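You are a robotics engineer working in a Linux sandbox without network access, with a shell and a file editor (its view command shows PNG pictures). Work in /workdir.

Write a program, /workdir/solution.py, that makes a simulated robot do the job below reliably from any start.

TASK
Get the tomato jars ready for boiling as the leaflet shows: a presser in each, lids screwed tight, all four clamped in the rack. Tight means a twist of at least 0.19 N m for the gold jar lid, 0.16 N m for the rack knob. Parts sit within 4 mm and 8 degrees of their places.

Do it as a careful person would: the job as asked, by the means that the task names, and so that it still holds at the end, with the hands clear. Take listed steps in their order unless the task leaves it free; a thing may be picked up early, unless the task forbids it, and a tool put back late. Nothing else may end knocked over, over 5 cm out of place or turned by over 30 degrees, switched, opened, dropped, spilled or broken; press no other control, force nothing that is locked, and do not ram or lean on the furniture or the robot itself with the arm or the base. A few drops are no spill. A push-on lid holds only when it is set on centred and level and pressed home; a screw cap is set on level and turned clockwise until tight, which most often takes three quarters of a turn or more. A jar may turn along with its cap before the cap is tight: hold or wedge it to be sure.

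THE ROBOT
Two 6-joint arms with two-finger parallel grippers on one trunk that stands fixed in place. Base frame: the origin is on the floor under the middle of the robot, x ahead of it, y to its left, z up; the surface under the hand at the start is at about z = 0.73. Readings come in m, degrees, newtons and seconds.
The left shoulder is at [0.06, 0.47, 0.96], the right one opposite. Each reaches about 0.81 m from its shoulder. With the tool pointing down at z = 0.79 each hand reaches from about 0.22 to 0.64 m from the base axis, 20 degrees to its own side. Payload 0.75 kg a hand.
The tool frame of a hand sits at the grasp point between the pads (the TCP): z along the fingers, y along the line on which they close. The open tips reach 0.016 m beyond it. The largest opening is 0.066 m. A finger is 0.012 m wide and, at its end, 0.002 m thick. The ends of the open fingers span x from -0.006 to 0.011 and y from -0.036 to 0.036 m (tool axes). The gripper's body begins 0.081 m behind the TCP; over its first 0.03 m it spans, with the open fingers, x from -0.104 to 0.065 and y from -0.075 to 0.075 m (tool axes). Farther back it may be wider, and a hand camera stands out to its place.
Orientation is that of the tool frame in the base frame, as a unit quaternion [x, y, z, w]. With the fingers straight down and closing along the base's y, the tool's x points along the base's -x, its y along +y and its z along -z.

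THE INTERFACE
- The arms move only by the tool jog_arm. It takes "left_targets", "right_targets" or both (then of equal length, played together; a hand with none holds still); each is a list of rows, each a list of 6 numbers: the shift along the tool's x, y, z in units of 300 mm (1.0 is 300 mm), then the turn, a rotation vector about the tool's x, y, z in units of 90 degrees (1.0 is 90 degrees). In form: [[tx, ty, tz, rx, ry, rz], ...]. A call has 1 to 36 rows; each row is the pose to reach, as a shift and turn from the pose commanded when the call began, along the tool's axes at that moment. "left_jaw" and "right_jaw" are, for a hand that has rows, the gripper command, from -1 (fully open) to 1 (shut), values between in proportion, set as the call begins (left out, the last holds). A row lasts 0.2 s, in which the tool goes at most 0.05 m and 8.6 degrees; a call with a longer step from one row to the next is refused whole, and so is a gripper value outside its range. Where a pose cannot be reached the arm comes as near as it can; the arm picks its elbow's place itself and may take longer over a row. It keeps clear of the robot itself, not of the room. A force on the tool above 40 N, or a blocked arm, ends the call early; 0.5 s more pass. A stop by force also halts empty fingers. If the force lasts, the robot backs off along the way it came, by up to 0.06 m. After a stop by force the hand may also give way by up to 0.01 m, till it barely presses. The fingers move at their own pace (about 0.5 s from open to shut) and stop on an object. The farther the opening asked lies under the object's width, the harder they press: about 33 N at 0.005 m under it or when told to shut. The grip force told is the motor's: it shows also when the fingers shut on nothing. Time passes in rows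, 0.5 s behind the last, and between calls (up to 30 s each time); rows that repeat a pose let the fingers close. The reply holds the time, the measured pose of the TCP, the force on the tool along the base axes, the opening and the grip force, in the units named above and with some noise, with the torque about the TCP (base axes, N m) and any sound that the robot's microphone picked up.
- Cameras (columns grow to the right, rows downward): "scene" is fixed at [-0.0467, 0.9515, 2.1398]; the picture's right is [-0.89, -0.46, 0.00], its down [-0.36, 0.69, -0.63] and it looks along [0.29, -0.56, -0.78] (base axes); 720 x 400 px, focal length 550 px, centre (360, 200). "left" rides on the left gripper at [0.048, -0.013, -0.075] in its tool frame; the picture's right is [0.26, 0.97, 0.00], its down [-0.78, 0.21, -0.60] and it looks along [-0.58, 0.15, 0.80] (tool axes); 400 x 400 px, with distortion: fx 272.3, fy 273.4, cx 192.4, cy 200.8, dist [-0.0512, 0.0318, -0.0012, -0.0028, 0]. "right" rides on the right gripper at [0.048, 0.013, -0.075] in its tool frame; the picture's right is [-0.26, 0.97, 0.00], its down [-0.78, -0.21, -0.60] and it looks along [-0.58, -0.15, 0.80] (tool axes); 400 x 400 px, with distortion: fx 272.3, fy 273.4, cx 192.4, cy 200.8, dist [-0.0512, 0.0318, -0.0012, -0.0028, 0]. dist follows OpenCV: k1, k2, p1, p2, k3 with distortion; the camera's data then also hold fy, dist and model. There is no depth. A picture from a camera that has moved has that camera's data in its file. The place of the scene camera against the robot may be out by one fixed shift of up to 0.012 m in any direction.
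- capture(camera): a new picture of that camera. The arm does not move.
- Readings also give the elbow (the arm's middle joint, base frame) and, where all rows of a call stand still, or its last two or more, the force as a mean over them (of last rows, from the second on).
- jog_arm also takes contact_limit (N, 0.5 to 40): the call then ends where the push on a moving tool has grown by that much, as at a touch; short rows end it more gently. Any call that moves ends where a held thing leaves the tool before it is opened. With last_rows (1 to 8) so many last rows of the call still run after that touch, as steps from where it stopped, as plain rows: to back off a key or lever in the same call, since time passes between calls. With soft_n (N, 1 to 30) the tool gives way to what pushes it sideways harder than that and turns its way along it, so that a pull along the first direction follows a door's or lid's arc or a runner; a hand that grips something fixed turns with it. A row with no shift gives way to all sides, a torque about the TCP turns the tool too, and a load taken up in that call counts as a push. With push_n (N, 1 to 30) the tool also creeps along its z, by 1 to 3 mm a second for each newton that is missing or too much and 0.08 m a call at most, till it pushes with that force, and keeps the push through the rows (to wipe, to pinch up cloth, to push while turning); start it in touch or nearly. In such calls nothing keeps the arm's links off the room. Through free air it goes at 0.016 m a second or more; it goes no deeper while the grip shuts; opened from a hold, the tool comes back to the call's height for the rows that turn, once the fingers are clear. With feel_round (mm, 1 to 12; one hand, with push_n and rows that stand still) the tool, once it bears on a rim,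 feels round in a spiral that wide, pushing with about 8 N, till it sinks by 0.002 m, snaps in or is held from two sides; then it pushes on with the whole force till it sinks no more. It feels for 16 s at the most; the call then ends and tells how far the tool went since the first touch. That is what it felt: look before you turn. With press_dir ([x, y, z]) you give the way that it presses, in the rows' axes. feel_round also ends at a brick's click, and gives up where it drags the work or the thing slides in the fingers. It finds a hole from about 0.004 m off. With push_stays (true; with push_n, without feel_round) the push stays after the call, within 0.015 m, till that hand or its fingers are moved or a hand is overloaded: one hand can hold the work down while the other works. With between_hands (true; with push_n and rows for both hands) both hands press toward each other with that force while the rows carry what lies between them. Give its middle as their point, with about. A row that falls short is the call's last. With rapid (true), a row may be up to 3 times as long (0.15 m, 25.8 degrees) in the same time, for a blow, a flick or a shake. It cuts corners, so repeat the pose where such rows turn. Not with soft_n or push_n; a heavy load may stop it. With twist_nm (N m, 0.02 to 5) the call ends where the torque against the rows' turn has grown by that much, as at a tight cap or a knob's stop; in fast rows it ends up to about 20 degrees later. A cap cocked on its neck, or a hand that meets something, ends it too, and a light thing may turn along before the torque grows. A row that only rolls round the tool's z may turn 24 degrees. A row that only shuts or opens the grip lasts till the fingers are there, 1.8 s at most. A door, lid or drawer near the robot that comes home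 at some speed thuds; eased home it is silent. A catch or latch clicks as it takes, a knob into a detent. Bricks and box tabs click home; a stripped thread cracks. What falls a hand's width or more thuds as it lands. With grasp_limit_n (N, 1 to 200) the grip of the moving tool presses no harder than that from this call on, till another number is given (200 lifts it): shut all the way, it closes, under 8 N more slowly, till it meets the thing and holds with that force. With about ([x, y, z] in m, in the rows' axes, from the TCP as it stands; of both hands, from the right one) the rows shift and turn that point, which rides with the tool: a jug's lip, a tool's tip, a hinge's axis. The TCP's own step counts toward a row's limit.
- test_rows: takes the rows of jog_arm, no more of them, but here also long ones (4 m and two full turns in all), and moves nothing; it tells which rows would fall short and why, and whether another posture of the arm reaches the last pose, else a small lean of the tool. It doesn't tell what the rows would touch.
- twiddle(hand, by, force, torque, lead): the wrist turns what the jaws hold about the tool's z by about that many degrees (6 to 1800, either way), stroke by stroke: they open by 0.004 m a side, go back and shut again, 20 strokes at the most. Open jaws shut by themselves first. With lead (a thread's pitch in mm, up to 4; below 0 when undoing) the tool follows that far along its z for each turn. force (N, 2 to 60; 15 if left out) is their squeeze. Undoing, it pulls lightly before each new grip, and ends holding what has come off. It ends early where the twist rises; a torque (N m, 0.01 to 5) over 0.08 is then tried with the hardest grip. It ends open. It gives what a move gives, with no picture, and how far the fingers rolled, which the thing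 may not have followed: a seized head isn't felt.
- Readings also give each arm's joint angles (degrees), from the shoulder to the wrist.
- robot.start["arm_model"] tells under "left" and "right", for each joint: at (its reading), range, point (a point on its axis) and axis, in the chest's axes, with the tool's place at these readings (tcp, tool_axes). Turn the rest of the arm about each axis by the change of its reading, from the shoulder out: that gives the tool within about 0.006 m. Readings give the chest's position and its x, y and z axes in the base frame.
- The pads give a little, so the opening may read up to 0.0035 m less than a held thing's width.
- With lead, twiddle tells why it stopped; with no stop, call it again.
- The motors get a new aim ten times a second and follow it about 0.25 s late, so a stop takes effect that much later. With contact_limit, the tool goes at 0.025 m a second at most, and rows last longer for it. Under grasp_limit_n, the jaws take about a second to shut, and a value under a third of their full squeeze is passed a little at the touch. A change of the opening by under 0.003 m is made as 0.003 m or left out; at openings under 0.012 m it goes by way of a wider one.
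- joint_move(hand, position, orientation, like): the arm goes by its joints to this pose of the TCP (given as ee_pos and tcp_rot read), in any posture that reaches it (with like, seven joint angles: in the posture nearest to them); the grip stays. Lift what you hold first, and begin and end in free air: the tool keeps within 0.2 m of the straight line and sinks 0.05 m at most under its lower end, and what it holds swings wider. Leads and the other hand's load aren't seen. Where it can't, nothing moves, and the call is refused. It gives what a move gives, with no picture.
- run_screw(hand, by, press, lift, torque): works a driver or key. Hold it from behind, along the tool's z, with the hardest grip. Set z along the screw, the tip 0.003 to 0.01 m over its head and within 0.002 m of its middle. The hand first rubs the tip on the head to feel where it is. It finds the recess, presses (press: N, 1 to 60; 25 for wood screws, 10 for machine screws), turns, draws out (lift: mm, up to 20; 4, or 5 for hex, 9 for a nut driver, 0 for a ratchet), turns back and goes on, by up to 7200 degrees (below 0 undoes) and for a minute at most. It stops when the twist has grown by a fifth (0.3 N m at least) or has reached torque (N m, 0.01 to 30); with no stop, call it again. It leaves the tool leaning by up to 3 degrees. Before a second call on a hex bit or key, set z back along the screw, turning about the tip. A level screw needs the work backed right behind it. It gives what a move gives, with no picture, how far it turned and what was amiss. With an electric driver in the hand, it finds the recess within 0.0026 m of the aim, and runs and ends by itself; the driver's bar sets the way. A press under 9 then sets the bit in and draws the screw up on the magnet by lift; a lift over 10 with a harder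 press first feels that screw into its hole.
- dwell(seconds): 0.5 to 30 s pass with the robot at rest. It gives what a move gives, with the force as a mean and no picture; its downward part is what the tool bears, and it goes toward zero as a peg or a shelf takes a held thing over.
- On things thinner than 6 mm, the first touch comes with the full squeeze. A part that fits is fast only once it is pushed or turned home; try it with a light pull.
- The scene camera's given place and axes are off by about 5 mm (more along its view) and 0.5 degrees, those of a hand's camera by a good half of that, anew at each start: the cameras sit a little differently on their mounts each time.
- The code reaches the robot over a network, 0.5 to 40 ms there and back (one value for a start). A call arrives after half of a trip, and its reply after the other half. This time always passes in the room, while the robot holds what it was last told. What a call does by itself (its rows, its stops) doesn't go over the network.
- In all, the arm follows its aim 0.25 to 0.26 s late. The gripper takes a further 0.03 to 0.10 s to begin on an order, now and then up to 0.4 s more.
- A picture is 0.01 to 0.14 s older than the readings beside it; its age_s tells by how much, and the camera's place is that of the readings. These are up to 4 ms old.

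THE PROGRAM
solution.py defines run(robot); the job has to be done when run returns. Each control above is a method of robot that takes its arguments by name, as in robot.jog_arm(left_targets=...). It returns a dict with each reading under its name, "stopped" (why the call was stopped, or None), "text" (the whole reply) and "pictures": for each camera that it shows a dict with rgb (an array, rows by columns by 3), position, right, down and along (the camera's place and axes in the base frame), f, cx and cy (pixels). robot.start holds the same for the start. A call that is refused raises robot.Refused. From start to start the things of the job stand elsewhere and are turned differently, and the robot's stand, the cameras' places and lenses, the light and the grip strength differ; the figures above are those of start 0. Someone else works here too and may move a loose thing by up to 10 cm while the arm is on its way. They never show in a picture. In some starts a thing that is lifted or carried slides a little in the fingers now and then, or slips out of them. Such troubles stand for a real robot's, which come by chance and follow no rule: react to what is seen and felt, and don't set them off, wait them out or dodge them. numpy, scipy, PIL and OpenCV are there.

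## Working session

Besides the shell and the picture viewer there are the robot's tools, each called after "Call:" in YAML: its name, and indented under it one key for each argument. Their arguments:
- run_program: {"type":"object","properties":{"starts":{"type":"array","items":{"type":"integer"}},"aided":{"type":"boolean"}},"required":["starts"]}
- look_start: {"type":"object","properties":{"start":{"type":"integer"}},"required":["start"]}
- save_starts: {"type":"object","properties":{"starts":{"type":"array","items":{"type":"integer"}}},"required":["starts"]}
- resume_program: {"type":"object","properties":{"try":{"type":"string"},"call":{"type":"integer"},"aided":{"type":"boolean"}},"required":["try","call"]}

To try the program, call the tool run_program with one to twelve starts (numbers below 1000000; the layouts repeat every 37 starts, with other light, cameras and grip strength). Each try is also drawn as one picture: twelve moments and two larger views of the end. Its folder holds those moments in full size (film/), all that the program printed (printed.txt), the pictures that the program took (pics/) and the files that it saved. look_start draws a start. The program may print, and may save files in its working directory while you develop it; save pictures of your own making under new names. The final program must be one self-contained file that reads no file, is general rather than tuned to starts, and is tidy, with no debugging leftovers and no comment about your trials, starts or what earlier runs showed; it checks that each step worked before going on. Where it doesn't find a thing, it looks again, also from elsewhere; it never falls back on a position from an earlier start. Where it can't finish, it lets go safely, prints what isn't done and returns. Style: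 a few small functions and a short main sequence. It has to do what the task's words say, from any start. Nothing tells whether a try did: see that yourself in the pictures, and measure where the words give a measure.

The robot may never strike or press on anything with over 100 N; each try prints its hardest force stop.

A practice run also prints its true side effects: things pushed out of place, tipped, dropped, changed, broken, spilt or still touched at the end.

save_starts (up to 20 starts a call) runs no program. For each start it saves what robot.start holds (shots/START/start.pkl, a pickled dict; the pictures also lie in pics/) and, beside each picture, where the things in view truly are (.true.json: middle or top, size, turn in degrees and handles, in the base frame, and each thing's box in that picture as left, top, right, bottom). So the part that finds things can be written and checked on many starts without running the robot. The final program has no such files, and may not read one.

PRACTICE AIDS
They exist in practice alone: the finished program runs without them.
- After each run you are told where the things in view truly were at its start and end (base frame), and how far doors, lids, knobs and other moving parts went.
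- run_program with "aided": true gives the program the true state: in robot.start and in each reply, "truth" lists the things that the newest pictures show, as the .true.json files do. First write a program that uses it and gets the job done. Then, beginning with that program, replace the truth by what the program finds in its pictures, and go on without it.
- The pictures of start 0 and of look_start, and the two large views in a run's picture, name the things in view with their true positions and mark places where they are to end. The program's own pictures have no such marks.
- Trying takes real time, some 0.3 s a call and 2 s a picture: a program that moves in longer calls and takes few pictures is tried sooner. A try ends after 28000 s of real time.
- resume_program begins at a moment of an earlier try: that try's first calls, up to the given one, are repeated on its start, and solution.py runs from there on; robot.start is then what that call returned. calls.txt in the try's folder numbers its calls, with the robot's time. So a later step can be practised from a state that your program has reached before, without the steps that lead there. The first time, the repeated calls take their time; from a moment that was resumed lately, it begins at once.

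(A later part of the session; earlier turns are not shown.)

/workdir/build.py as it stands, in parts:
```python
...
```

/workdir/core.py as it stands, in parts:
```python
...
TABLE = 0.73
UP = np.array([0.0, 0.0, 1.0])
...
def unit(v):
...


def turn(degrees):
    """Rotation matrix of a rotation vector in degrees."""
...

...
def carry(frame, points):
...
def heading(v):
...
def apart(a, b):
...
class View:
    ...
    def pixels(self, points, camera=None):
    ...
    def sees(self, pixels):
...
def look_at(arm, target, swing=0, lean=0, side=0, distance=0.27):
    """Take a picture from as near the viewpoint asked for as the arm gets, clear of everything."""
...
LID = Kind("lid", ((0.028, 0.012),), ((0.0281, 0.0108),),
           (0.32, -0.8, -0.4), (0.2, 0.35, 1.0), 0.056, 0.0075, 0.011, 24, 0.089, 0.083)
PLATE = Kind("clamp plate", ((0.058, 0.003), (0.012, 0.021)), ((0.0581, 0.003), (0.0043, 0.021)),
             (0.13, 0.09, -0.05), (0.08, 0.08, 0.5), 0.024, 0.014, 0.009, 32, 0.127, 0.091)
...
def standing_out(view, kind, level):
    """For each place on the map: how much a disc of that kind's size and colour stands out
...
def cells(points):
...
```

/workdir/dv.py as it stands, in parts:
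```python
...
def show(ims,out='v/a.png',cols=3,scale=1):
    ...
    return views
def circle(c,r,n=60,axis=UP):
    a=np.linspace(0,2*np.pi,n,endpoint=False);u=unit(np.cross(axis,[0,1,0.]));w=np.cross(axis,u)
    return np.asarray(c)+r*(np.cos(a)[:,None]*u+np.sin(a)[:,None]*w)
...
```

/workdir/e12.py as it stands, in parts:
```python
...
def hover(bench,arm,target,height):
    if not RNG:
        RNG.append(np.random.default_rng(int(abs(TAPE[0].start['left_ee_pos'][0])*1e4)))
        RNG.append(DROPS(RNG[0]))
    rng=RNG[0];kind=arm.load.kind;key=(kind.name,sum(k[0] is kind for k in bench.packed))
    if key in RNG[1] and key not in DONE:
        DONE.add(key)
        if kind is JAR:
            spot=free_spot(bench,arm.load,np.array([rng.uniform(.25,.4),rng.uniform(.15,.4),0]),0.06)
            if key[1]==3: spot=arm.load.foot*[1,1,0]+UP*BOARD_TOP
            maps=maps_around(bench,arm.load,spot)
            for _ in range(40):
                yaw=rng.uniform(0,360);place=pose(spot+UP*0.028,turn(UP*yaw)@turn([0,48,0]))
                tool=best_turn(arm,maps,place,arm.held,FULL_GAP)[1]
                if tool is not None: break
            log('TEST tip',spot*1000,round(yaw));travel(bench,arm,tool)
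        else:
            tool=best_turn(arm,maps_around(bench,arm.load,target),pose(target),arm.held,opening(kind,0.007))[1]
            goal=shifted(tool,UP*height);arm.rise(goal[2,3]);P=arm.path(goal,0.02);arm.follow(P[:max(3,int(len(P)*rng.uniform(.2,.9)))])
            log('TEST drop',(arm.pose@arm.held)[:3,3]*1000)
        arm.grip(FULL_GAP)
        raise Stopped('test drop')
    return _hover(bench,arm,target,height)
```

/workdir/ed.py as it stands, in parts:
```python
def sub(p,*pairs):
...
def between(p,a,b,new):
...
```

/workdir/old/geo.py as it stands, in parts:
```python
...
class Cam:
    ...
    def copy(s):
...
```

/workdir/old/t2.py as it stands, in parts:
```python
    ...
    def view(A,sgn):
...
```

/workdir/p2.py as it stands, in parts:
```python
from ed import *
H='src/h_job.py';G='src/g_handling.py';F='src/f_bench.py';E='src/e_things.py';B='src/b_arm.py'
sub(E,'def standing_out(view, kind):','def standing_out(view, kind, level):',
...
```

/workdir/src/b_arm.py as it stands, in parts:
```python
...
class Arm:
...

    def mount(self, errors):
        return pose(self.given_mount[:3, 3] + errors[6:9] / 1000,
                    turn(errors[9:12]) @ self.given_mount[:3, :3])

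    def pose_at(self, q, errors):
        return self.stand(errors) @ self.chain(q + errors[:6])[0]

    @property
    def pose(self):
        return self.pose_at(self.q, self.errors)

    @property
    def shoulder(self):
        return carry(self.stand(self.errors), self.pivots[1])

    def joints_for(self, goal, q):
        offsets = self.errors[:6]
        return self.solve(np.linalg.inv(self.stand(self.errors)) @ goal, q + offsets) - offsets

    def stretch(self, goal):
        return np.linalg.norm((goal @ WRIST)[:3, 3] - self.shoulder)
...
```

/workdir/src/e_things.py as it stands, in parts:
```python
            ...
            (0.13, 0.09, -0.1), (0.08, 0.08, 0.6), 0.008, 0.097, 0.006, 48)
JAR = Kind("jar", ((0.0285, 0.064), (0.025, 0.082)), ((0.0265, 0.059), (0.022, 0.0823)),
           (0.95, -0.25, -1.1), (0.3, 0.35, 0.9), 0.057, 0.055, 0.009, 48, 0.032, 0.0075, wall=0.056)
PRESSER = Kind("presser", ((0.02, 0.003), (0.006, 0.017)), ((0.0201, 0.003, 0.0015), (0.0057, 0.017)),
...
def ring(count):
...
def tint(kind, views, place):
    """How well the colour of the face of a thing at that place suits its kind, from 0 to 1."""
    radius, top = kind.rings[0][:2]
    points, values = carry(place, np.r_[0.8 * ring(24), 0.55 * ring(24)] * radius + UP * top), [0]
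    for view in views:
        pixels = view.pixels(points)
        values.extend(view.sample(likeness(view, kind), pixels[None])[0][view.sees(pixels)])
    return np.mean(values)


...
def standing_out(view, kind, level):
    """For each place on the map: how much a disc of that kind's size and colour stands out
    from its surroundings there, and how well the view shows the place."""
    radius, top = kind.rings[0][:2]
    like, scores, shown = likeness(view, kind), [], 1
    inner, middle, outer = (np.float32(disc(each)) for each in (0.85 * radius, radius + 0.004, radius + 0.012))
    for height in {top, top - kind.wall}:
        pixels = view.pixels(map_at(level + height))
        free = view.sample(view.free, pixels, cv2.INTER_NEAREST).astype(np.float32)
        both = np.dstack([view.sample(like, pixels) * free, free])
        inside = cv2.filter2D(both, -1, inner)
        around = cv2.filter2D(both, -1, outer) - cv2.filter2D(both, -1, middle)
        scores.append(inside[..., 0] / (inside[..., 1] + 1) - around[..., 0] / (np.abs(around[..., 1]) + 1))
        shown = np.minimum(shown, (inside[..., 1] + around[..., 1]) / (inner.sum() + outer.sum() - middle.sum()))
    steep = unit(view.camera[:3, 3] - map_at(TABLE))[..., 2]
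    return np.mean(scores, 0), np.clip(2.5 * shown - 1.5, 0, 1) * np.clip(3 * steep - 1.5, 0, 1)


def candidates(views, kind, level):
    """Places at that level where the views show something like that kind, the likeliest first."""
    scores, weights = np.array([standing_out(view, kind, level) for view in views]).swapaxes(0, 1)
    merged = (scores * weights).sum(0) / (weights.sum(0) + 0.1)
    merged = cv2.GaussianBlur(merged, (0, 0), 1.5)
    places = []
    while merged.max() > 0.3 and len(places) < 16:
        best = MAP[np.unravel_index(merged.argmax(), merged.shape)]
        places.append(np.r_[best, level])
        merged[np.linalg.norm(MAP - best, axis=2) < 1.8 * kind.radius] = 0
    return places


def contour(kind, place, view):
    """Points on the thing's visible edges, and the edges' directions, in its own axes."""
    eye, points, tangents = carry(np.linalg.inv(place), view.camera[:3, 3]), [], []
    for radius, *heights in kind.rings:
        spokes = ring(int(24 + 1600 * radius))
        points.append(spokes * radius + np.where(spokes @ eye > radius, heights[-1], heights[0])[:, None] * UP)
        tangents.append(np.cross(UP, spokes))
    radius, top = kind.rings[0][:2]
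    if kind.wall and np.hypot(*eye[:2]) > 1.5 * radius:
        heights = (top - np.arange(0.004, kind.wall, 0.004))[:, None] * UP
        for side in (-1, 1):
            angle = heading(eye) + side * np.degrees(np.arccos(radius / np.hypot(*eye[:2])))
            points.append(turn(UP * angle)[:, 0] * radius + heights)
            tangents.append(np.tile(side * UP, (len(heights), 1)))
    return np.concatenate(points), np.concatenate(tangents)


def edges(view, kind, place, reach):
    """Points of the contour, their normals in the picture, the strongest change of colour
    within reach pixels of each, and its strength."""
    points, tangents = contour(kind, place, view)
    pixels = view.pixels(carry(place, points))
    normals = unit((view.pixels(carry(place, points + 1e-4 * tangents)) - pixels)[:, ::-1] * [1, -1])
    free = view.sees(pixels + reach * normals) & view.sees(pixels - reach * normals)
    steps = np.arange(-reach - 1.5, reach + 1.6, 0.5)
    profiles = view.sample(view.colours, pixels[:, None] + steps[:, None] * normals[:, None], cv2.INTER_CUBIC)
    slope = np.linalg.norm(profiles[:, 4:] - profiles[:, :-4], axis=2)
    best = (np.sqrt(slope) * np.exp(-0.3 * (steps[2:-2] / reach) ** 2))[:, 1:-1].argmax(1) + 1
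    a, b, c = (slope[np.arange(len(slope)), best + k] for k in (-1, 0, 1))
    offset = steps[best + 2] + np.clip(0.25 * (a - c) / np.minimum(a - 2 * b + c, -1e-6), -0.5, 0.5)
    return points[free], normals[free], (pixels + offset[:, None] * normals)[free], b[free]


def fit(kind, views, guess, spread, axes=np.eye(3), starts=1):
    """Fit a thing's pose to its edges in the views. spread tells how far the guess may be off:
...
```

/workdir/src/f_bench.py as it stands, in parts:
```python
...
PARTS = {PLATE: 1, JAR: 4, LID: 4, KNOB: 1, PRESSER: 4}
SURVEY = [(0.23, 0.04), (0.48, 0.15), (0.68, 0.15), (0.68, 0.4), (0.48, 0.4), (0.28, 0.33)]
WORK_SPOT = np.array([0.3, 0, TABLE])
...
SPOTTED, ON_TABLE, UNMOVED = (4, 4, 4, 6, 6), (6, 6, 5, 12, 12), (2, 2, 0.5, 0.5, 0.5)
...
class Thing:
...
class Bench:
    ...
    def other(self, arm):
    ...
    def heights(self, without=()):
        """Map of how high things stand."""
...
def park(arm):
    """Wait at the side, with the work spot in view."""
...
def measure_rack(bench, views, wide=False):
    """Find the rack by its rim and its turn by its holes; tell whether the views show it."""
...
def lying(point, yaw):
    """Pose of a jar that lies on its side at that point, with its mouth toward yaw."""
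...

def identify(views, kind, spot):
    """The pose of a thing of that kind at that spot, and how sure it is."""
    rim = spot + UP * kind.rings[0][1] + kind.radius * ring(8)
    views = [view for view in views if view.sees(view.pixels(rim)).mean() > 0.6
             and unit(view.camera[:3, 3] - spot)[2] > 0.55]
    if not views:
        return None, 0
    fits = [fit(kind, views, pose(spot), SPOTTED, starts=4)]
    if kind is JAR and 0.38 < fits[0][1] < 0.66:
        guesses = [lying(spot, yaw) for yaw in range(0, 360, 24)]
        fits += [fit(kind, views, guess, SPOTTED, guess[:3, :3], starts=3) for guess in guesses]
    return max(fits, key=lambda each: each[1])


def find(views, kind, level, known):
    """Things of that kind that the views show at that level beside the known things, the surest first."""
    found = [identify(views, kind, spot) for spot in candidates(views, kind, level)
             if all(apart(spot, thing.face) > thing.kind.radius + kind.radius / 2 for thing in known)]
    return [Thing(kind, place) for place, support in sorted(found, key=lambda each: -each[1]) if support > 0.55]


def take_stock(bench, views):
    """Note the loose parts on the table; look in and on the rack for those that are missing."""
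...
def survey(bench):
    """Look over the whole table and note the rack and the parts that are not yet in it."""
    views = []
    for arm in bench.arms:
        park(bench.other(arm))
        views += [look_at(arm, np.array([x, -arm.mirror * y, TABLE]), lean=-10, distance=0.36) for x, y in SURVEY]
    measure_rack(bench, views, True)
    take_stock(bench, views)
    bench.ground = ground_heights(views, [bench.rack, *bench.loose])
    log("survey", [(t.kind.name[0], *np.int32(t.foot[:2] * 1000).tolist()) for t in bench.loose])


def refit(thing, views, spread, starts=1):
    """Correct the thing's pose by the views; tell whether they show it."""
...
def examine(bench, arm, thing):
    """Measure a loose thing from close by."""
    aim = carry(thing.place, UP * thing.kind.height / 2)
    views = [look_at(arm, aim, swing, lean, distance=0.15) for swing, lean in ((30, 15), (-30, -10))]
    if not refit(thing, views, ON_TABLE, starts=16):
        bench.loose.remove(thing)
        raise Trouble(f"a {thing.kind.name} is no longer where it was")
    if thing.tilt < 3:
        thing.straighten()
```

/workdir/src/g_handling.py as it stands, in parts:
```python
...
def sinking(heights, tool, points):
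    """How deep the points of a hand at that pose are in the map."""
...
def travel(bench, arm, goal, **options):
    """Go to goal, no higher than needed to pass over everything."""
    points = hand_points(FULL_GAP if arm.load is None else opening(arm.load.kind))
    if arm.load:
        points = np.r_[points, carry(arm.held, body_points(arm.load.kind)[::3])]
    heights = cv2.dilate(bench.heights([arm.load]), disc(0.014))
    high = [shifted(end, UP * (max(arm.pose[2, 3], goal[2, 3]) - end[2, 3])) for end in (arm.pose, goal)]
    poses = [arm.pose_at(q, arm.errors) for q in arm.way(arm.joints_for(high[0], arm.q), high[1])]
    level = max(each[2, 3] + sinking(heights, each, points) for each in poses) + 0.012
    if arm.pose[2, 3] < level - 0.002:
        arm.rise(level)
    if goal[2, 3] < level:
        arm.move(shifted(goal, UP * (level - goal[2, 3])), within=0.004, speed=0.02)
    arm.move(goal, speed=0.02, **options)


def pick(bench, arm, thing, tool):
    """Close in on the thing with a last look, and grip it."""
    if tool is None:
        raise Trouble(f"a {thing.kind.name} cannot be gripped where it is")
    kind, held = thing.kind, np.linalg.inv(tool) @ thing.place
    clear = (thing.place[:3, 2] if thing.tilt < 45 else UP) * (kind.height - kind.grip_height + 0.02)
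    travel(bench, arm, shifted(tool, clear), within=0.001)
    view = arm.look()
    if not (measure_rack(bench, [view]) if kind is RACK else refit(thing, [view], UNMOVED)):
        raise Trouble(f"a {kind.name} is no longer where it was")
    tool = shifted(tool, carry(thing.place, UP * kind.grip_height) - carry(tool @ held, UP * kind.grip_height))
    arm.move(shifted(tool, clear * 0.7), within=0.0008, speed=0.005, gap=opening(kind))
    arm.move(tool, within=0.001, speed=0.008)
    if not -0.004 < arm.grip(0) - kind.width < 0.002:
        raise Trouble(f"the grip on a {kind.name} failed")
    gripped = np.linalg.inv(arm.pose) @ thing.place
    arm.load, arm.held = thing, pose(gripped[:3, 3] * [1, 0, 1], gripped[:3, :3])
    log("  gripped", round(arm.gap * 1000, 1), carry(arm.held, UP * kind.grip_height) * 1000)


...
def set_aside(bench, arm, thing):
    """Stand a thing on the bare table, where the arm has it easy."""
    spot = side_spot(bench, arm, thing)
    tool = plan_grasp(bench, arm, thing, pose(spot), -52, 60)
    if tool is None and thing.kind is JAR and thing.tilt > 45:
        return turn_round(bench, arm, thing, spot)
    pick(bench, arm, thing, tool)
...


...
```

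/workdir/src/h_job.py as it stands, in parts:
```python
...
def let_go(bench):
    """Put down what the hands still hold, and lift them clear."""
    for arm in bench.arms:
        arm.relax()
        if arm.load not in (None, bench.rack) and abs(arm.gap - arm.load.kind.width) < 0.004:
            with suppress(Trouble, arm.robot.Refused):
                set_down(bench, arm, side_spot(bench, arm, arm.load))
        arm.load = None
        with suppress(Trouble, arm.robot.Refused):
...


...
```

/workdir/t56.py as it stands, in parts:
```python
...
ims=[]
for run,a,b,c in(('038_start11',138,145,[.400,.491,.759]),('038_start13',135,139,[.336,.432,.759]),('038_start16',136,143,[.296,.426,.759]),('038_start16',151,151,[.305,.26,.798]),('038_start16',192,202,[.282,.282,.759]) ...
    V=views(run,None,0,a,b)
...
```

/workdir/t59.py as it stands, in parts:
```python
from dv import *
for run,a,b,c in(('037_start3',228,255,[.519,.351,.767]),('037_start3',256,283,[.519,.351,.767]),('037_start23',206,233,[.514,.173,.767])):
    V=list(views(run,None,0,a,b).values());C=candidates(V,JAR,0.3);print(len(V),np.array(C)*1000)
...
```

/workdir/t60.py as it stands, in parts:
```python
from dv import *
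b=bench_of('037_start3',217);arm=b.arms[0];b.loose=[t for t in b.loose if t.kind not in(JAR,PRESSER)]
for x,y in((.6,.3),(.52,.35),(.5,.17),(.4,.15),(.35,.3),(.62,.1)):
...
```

View /workdir/v/a.png

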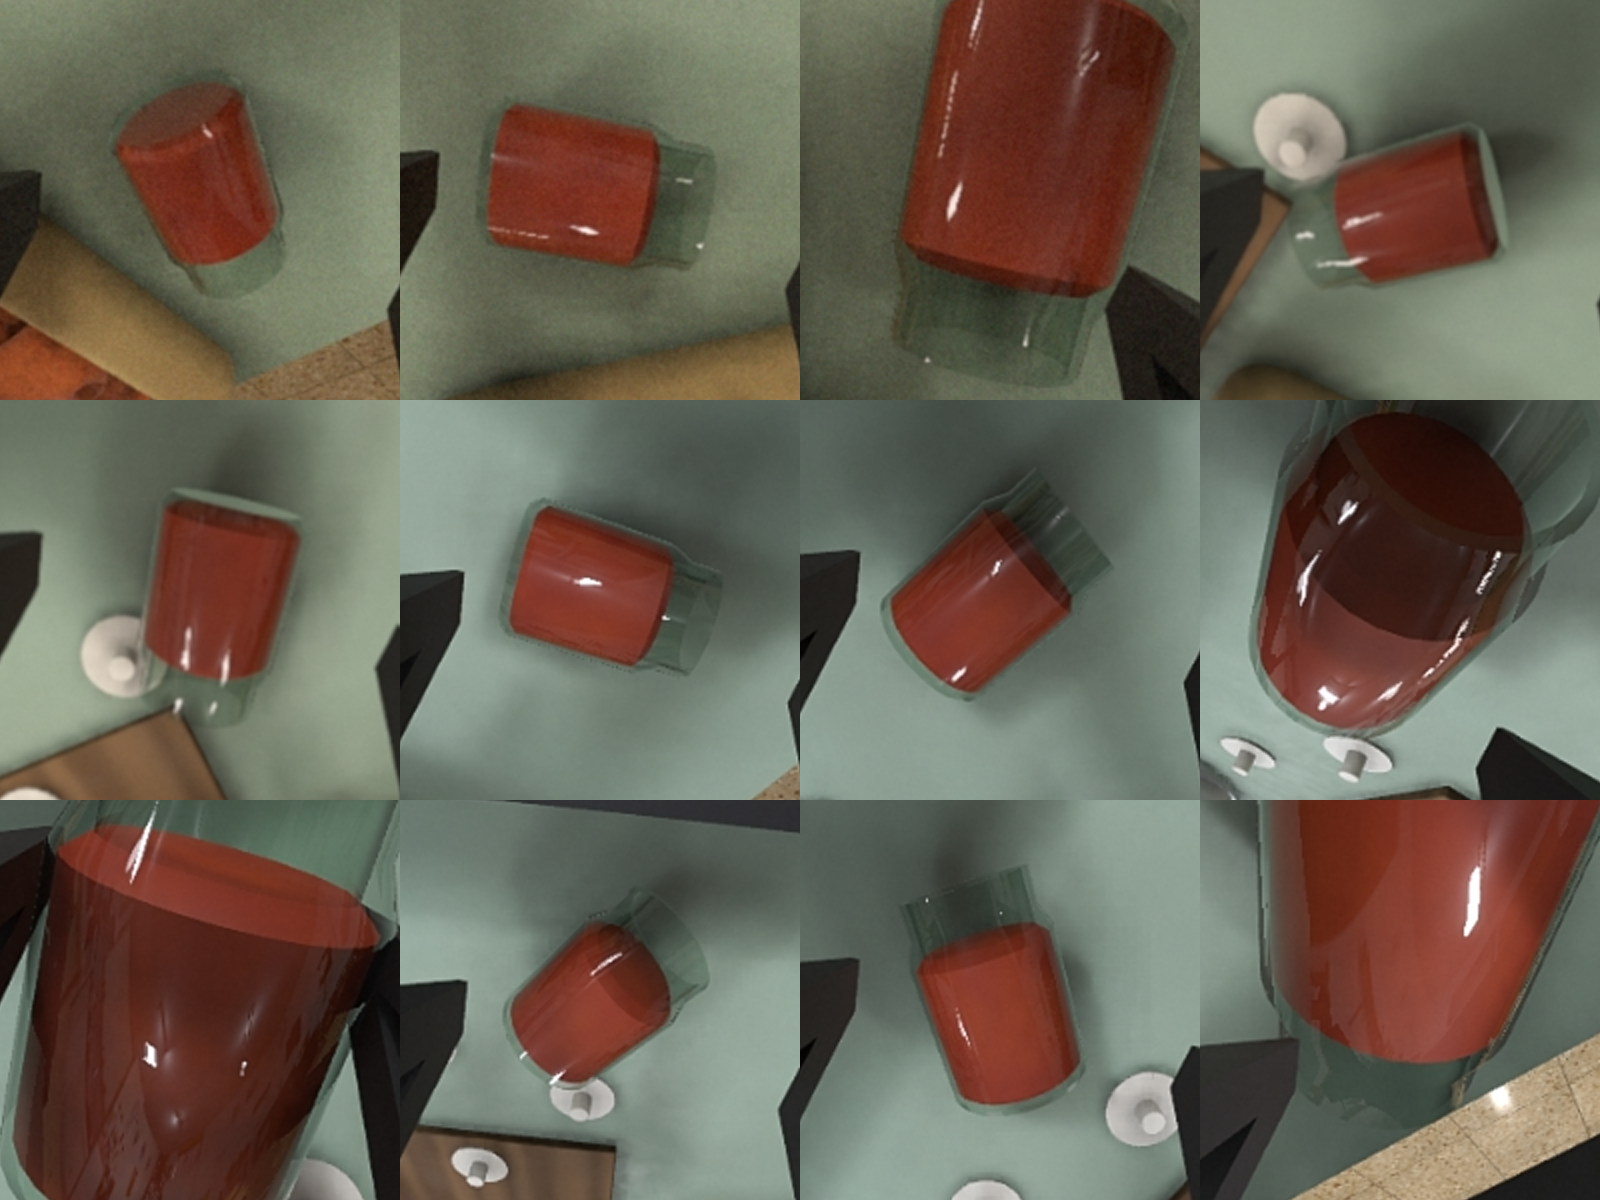

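```bash
cd /workdir && cat > p3.py <<'E'
from ed import *
H='src/h_job.py';G='src/g_handling.py';F='src/f_bench.py';E='src/e_things.py';B='src/b_arm.py'
sub(G,'level = max(each[2, 3] + sinking(heights, each, points) for each in poses) + 0.012','level = high[0][2, 3] + max(sinking(heights, each, points) for each in poses) + 0.012')
between(E,'def contour','def edges','''def circle(eye, radius, *heights, whole=True):
    """Points and tangents of a circle, or of its part that faces the eye."""
    spokes = ring(int(24 + 1600 * radius))
    near = spokes @ eye > radius
    points = spokes * radius + np.where(near, heights[-1], heights[0])[:, None] * UP
    return np.c_[points, np.cross(UP, spokes)][near | whole]


def flanks(eye, radius, low, high):
    """Points and tangents of a cylinder's two outlines."""
    distance, lines = np.hypot(*eye[:2]), []
    for side in (-1, 1) if distance > 1.5 * radius else ():
        spoke = turn(UP * (heading(eye) + side * np.degrees(np.arccos(radius / distance))))[:, 0]
        lines += [np.r_[spoke * radius + UP * height, side * UP] for height in np.arange(high, low, -0.004)]
    return np.reshape(lines, (-1, 6))


def contour(kind, place, view):
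    """Points on the thing's visible edges, and the edges' directions, in its own axes."""
    eye = carry(np.linalg.inv(place), view.camera[:3, 3])
    parts = [circle(eye, *each) for each in kind.rings]
    if kind is JAR:
        (radius, top), (neck, mouth) = kind.rings[0], kind.body[1]
        bottom = top - kind.wall
        if place[2, 2] < 0.7 or eye[2] - top < 0.5 * np.hypot(*eye[:2]):
            parts = [circle(eye, radius, top, whole=eye[2] > top), circle(eye, radius, bottom, whole=eye[2] < bottom),
                     circle(eye, neck, mouth), *[flanks(eye, neck, kind.body[0][1], mouth - 0.002)] * 2]
        parts.append(flanks(eye, radius, bottom + 0.002, top - 0.004))
    return np.hsplit(np.concatenate(parts), 2)


''')
sub(E,'''    radius, top = kind.rings[0][:2]
    points, values = carry(place, np.r_[0.8 * ring(24), 0.55 * ring(24)] * radius + UP * top), [0]
''','''    radius, top = kind.rings[0][:2]
    points, values = carry(place, np.r_[0.8 * ring(24), 0.55 * ring(24)] * radius + UP * (top - kind.wall / 4)), [0]
''')
between(F,'def identify','def find(','''def fit_fallen(views, spot):
    """Fit a jar that lies on its side: first its filling, then the end that has the neck."""
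    def best(guesses, starts):
        return max((fit(JAR, views, guess, SPOTTED, guess[:3, :3], starts) for guess in guesses),
                   key=lambda each: each[1])

    place, _ = best([lying(spot, yaw) for yaw in range(0, 360, 24)], 3)
    return best([place, place @ pose(UP * (2 * JAR.rings[0][1] - JAR.wall), turn([180, 0, 0]))], 4)


def identify(views, kind, spot):
    """The pose of a thing of that kind at that spot, and how sure it is."""
    rim = spot + UP * kind.rings[0][1] + kind.radius * ring(8)
    views = [view for view in views if view.sees(view.pixels(rim)).mean() > 0.6
             and unit(view.camera[:3, 3] - spot)[2] > 0.55]
    if not views:
        return pose(spot), 0
    fits = [fit(kind, views, pose(spot), SPOTTED, starts=4)]
    if kind is JAR and fits[0][1] < 0.66:
        fits.append(fit_fallen(views, spot))
    return max(fits, key=lambda each: each[1])


''')
E
python p3.py; sed -i 's/^def circle(c,r/def circ(c,r/' dv.py; python build.py; cat > t62.py <<'E'
from dv import *
def rep(tag,p,s,c,yaw,V): print('  ',tag,'sup %.2f tint %.2f'%(s,tint(JAR,V,p)),(carry(p,UP*.041)-c)*1000,'dyaw %.0f tilt %.0f'%((heading(p[:3,2])-yaw)%180-90,Thing(JAR,p).tilt))
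for run,sv,ex,last,c,yaw in(('038_start11',(105,133),(139,142),145,[.400,.491,.759],157),('038_start13',(102,130),(136,139),0,[.332,.432,.759],55),('038_start13',(212,240),(244,247),252,[.332,.432,.759],55),('038_start16',(104,132),(137,140),143,[.296,.426,.759],16),('038_start16',(160,188),(193,196),202,[.282,.282,.759],50),('038_start15',(100,128),0,0,[.417,.049,.76],83),('037_start3',(228,255),0,0,[.519,.351,.767],90),('037_start23',(206,233),0,0,[.508,.163,.767],92)):
    A=views(run,None,0,sv[0],max(sv[1],last,ex and ex[1]));V=[v for n,v in A.items() if n<=sv[1]];print(run,len(V));t0=time.time()
    spot=min(candidates(V,JAR,.735),key=lambda s:apart(s,c));p,s=identify(V,JAR,spot);rep('survey',p,s,c,yaw,V)
    if ex:
        V=[v for n,v in A.items() if ex[0]<=n<=ex[1]];p,s=fit_fallen(V,carry(p,UP*.031)-UP*JAR.radius);rep('close',p,s,c,yaw,V)
        g=p@pose(UP*.062,turn([180,0,0]));rep('flip',*fit(JAR,V,g,SPOTTED,g[:3,:3],4),c,yaw,V)
    if last: rep('last',*fit(JAR,[A[last]],p,UNMOVED,p[:3,:3],1),c,yaw,[A[last]])
E
time python t62.py
```

```text
038_start11 12
   survey sup 0.81 tint 0.87 [-4.88  0.87 -6.07] dyaw -1 tilt 87
   close sup 0.68 tint 0.97 [-2.81  0.32 -3.89] dyaw 1 tilt 84
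   flip sup 0.51 tint 0.88 [-10.35 -18.08  -5.38] dyaw 1 tilt 96
   last sup 0.60 tint 0.85 [-3.74 -0.99 -3.81] dyaw 1 tilt 86
038_start13 12
   survey sup 0.67 tint 0.94 [8.14 3.36 4.91] dyaw -0 tilt 86
   close sup 0.60 tint 0.93 [7.4  2.82 1.63] dyaw -4 tilt 86
   flip sup 0.42 tint 0.98 [-8.22 15.    0.89] dyaw -4 tilt 95
038_start13 12
   survey sup 0.66 tint 0.94 [7.77 3.13 5.56] dyaw -1 tilt 85
   close sup 0.61 tint 0.96 [ 9.03  3.3  -0.08] dyaw -0 tilt 89
   flip sup 0.42 tint 0.98 [-5.71 13.99 -3.52] dyaw 1 tilt 86
   last sup 0.63 tint 0.80 [ 7.4   3.55 -0.1 ] dyaw 1 tilt 88
038_start16 12
   survey sup 0.70 tint 0.92 [-3.73  2.11 -4.25] dyaw 1 tilt 90
   close sup 0.60 tint 0.92 [-4.8   2.16 -3.48] dyaw 1 tilt 88
   flip sup 0.43 tint 0.94 [  0.51 -16.65  -2.86] dyaw 0 tilt 92
   last sup 0.60 tint 0.35 [-5.    0.64 -0.29] dyaw 1 tilt 88
038_start16 12
   survey sup 0.58 tint 0.89 [-2.58  0.87  1.1 ] dyaw 2 tilt 91
   close sup 0.60 tint 0.96 [-3.46  0.75  0.23] dyaw 1 tilt 89
   flip sup 0.46 tint 0.98 [ 9.57 -9.74 -0.75] dyaw 1 tilt 88
   last sup 0.61 tint 0.78 [-3.41 -0.25 -0.05] dyaw -0 tilt 89
038_start15 12
   survey sup 0.74 tint 0.91 [ 55.41 131.06  20.44] dyaw -22 tilt 1
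037_start3 12
   survey sup 0.69 tint 0.90 [ 1.08 -0.65  0.73] dyaw 1 tilt 87
037_start23 12
   survey sup 0.74 tint 0.93 [6.47 8.9  0.93] dyaw 1 tilt 89
real	0m58.500s
user	0m57.060s
sys	0m0.918s
```

```bash
cd /workdir && cat > t63.py <<'E'
from dv import *
import core
D=[]
for run,sv,ex,last,c,yaw in(('038_start11',(105,133),(139,142),145,[.400,.491,.759],157),('038_start13',(212,240),(244,247),252,[.332,.432,.759],55),('038_start16',(104,132),(137,140),143,[.296,.426,.759],16),('038_start16',(160,188),(193,196),202,[.282,.282,.759],50)):
    V=list(views(run,None,0,*ex).values());p,s=fit_fallen(V,np.r_[c[:2],.732]);D.append((V,p))
P=dict(r=.0265,top=.059,bot=.003,rb=.0265,neck=.025,mr=.025,mouth=.082,mwhole=1)
def contour(kind,place,view):
    eye=carry(np.linalg.inv(place),view.camera[:3,3]);g=P
    parts=[circle(eye,g['r'],g['top'],whole=eye[2]>g['top']),circle(eye,g['rb'],g['bot'],whole=eye[2]<g['bot']),circle(eye,g['mr'],g['mouth'],whole=bool(g['mwhole'])),*[flanks(eye,g['neck'],.064,.08)]*2,flanks(eye,g['r'],.005,.055)]
    return np.hsplit(np.concatenate(parts),2)
core.contour=contour
for k,vals in dict(bot=(.002,.003,.004,.005,.006),r=(.026,.0265,.027),rb=(.0245,.0255,.0265),neck=(.024,.0245,.025,.0255),mr=(.022,.0235,.0245,.025),mouth=(.081,.082,.083),mwhole=(0,1)).items():
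    sc=[]
    for v in vals:
        P[k]=v;sc.append([fit(JAR,V,p,SPOTTED,p[:3,:3],1)[1] for V,p in D])
    P[k]=vals[np.argmax(np.mean(sc,1))];print(k,np.mean(sc,1),P[k],np.array(sc[np.argmax(np.mean(sc,1))]))
V=list(views('038_start15',None,0,100,128).values());c=np.array([[.417,.049,.76]])
for v in V:
    s,w=standing_out(v,JAR,.735);print(v.n,s[cells(c)],w[cells(c)],end='; ')
print(np.array(candidates(V,JAR,.735))*1000)
E
time python t63.py
```

```text
bot [0.62 0.62 0.64 0.69 0.7 ] 0.006 [0.73 0.69 0.7  0.69]
r [0.7  0.7  0.69] 0.0265 [0.73 0.69 0.7  0.69]
rb [0.7  0.71 0.7 ] 0.0255 [0.72 0.71 0.7  0.7 ]
neck [0.7  0.71 0.71 0.69] 0.0245 [0.72 0.71 0.7  0.71]
mr [0.69 0.71 0.72 0.71] 0.0245 [0.73 0.71 0.71 0.72]
mouth [0.69 0.72 0.73] 0.083 [0.75 0.69 0.74 0.71]
mwhole [0.77 0.73] 0 [0.82 0.76 0.75 0.75]
104 [-0.] [0.]; 106 [0.28] [0.]; 108 [-0.] [0.]; 110 [-0.] [0.]; 112 [0.] [0.]; 114 [0.13] [0.]; 117 [0.27] [0.84]; 119 [-0.] [0.]; 121 [0.] [0.]; 123 [0.] [0.]; 125 [0.] [0.]; 127 [-0.] [0.]; [[474. 182. 735.]
 [608. 192. 735.]
 [524. 362. 735.]]
real	0m23.544s
user	0m22.853s
sys	0m0.697s
```

```bash
cd /workdir && cat > t64.py <<'E'
from dv import *
ims=[]
for run,a,b in(('038_start15',100,128),('037_start3',228,255)):
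    V=list(views(run,None,0,a,b).values())
    for k in (JAR,LID,PLATE):
        w=sum(standing_out(v,k,.735)[1] for v in V)
        im=cv2.applyColorMap(np.uint8(np.clip(w/3,0,1)*255),cv2.COLORMAP_JET)[...,::-1].copy()
        for x in np.arange(.2,.81,.1):
            for y in np.arange(-.6,.61,.1): c=cells(np.array([[x,y]]));cv2.circle(im,(int(c[1][0]),int(c[0][0])),2,(255,255,255),-1)
        ims.append(im[::-1,::-1])
show(ims,cols=3)
E
python t64.py
```

```text
(no output)
```

View /workdir/v/a.png

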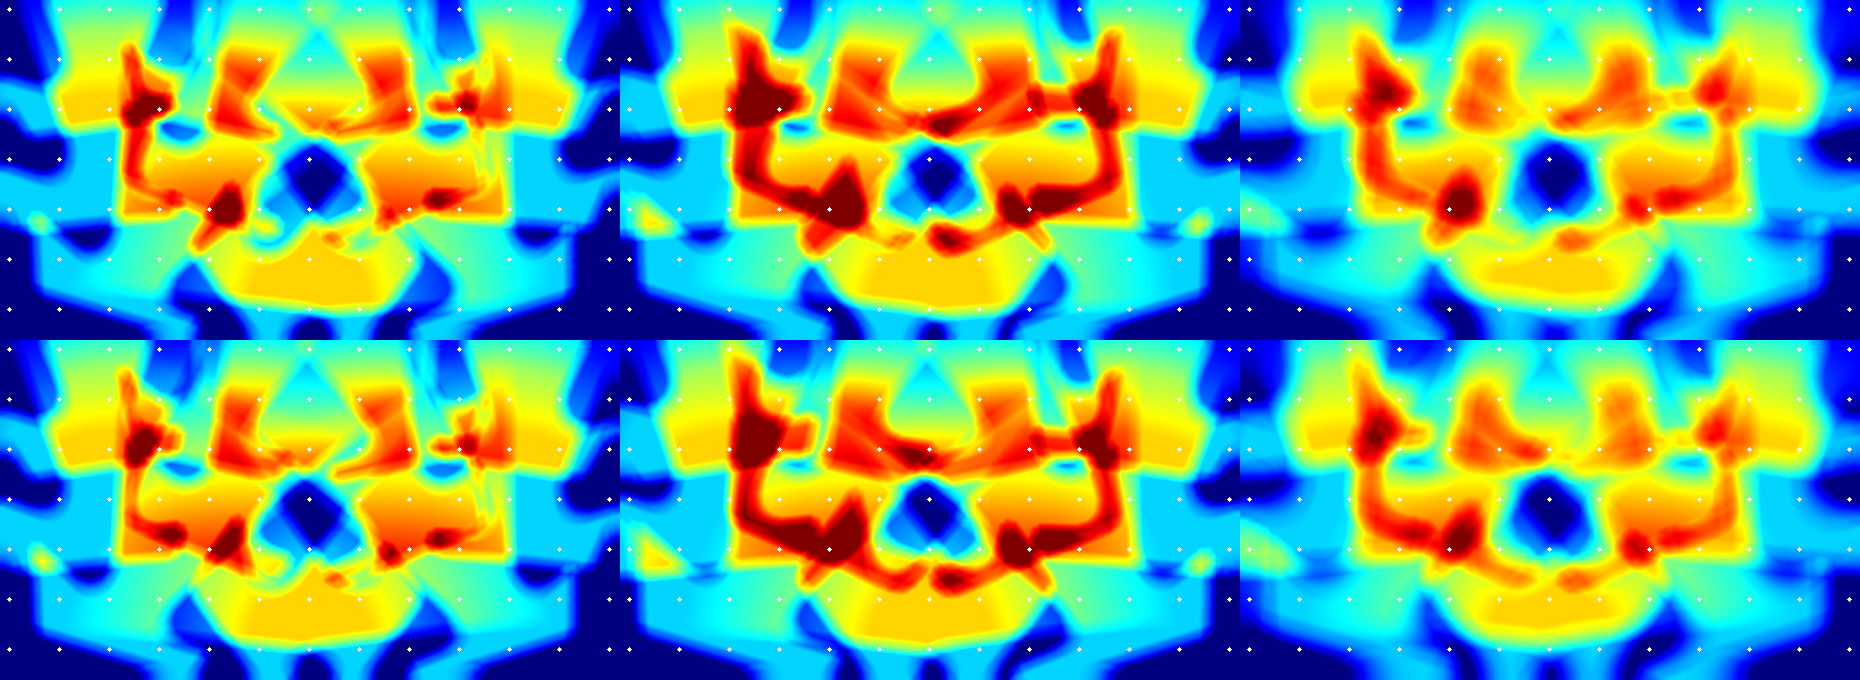

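```bash
cd /workdir && cat > p4.py <<'E'
from ed import *
H='src/h_job.py';G='src/g_handling.py';F='src/f_bench.py';E='src/e_things.py';B='src/b_arm.py'
sub(E,'wall=0.056','wall=0.0535','(0.025, 0.082))','(0.0247, 0.0825))',
'''                     circle(eye, neck, mouth), *[flanks(eye, neck, kind.body[0][1], mouth - 0.002)] * 2]
        parts.append(flanks(eye, radius, bottom + 0.002, top - 0.004))
''','''                     circle(eye, neck, mouth, whole=eye[2] > 2 * mouth)]
            parts += [flanks(eye, neck, kind.body[0][1], mouth - 0.002)] * 2
        parts.append(flanks(eye, radius, bottom, top - 0.004))
''','for height in {top, top - kind.wall}:','for height in {top, top - kind.wall / 2, top - kind.wall}:','merged.max() > 0.3 and','merged.max() > 0.25 and')
sub(F,'SURVEY = [(0.23, 0.04), (0.48, 0.15), (0.68, 0.15), (0.68, 0.4), (0.48, 0.4), (0.28, 0.33)]',
'SURVEY = [(0.23, 0.04), (0.42, 0), (0.48, 0.15), (0.68, 0.15), (0.68, 0.4), (0.48, 0.4), (0.28, 0.33), (0.2, 0.2)]',
'''    return [Thing(kind, place) for place, support in sorted(found, key=lambda each: -each[1]) if support > 0.55]
''','''    return [Thing(kind, place) for place, support in sorted(found, key=lambda each: -each[1])
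            if support > 0.55 and tint(kind, views, place) > 0.3]
''','''    for arm in bench.arms:
        park(bench.other(arm))
        views += [look_at(arm, np.array([x, -arm.mirror * y, TABLE]), lean=-10, distance=0.36) for x, y in SURVEY]
    measure_rack(bench, views, True)
    take_stock(bench, views)
''','''    for swing in (0, 35):
        for arm in bench.arms:
            park(bench.other(arm))
            views += [look_at(arm, np.array([x, -arm.mirror * y, TABLE]), swing, -10, distance=0.36) for x, y in SURVEY]
        measure_rack(bench, views, True)
        take_stock(bench, views)
        if len(bench.loose) + len(bench.packed) == sum(PARTS.values()):
            break
''','"""Look over the whole table and note the rack and the parts that are not yet in it."""','"""Look over the whole table, from other sides too if a part is missing, and note what stands where."""',
'''    if not refit(thing, views, ON_TABLE, starts=16):''','''    if thing.fallen:
        thing.place, _ = fit_fallen(views, (thing.foot + thing.face) / 2 - UP * JAR.radius)
    if not refit(thing, views, ON_TABLE, starts=16):''','''    @property
    def points(self):''','''    @property
    def fallen(self):
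        return self.kind is JAR and self.tilt > 45

    @property
    def points(self):''')
sub(G,'thing.kind is JAR and thing.tilt > 45','thing.fallen','(thing.place[:3, 2] if thing.tilt < 45 else UP)','(UP if thing.fallen else thing.place[:3, 2])')
E
python p4.py; sed -i 's/rng.uniform(.25,.4),rng.uniform(.15,.4),0\]),0.06)/rng.uniform(.3,.5),rng.uniform(.05,.3),0]),0.04)/' e12.py; cp e12.py e12a.py; echo "DROPS=lambda r:{('jar',0)}" >> e12a.py
cat >> e12a.py <<'E'
_min=min
def min(*a,**k):
    if 'key' in k and isinstance(a[0],list) and a[0] and isinstance(a[0][0],Thing): return _min([t for t in a[0] if t.fallen] or a[0],**k)
    return _min(*a,**k)
E
python build.py go stop="jar 1" exp=e12a.py; python t62.py | grep -v flip
```

```text
038_start11 12
   survey sup 0.76 tint 0.88 [-5.29 -2.2  -0.05] dyaw -1 tilt 86
   close sup 0.79 tint 0.95 [-4.68 -1.74 -0.91] dyaw 0 tilt 89
   last sup 0.80 tint 0.86 [-5.21 -2.   -0.86] dyaw -0 tilt 88
038_start13 12
   survey sup 0.66 tint 0.88 [ 4.42  2.36 11.74] dyaw 2 tilt 85
   close sup 0.63 tint 0.94 [5.48 3.46 3.79] dyaw -4 tilt 83
038_start13 12
   survey sup 0.66 tint 0.88 [ 3.96  2.25 12.58] dyaw 2 tilt 84
   close sup 0.60 tint 0.96 [7.07 3.2  2.25] dyaw -3 tilt 85
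   last sup 0.55 tint 0.83 [6.4  3.34 1.92] dyaw -1 tilt 85
038_start16 12
   survey sup 0.74 tint 0.91 [-5.11 -0.69  1.27] dyaw 1 tilt 90
   close sup 0.76 tint 0.93 [-5.08  1.36 -0.01] dyaw 1 tilt 86
   last sup 0.63 tint 0.35 [-5.    0.97  0.47] dyaw 1 tilt 88
038_start16 12
   survey sup 0.63 tint 0.89 [-2.77  1.38  0.31] dyaw 1 tilt 89
   close sup 0.70 tint 0.96 [-4.    1.2   0.03] dyaw 1 tilt 87
   last sup 0.76 tint 0.78 [-3.88  0.01 -0.45] dyaw -0 tilt 88
038_start15 12
   survey sup 0.75 tint 0.72 [ 2.89  4.97 -3.99] dyaw 6 tilt 87
037_start3 12
   survey sup 0.73 tint 0.91 [ 1.25 -0.66  1.68] dyaw 1 tilt 87
037_start23 12
   survey sup 0.78 tint 0.93 [6.51 8.82 1.01] dyaw 0 tilt 89
```

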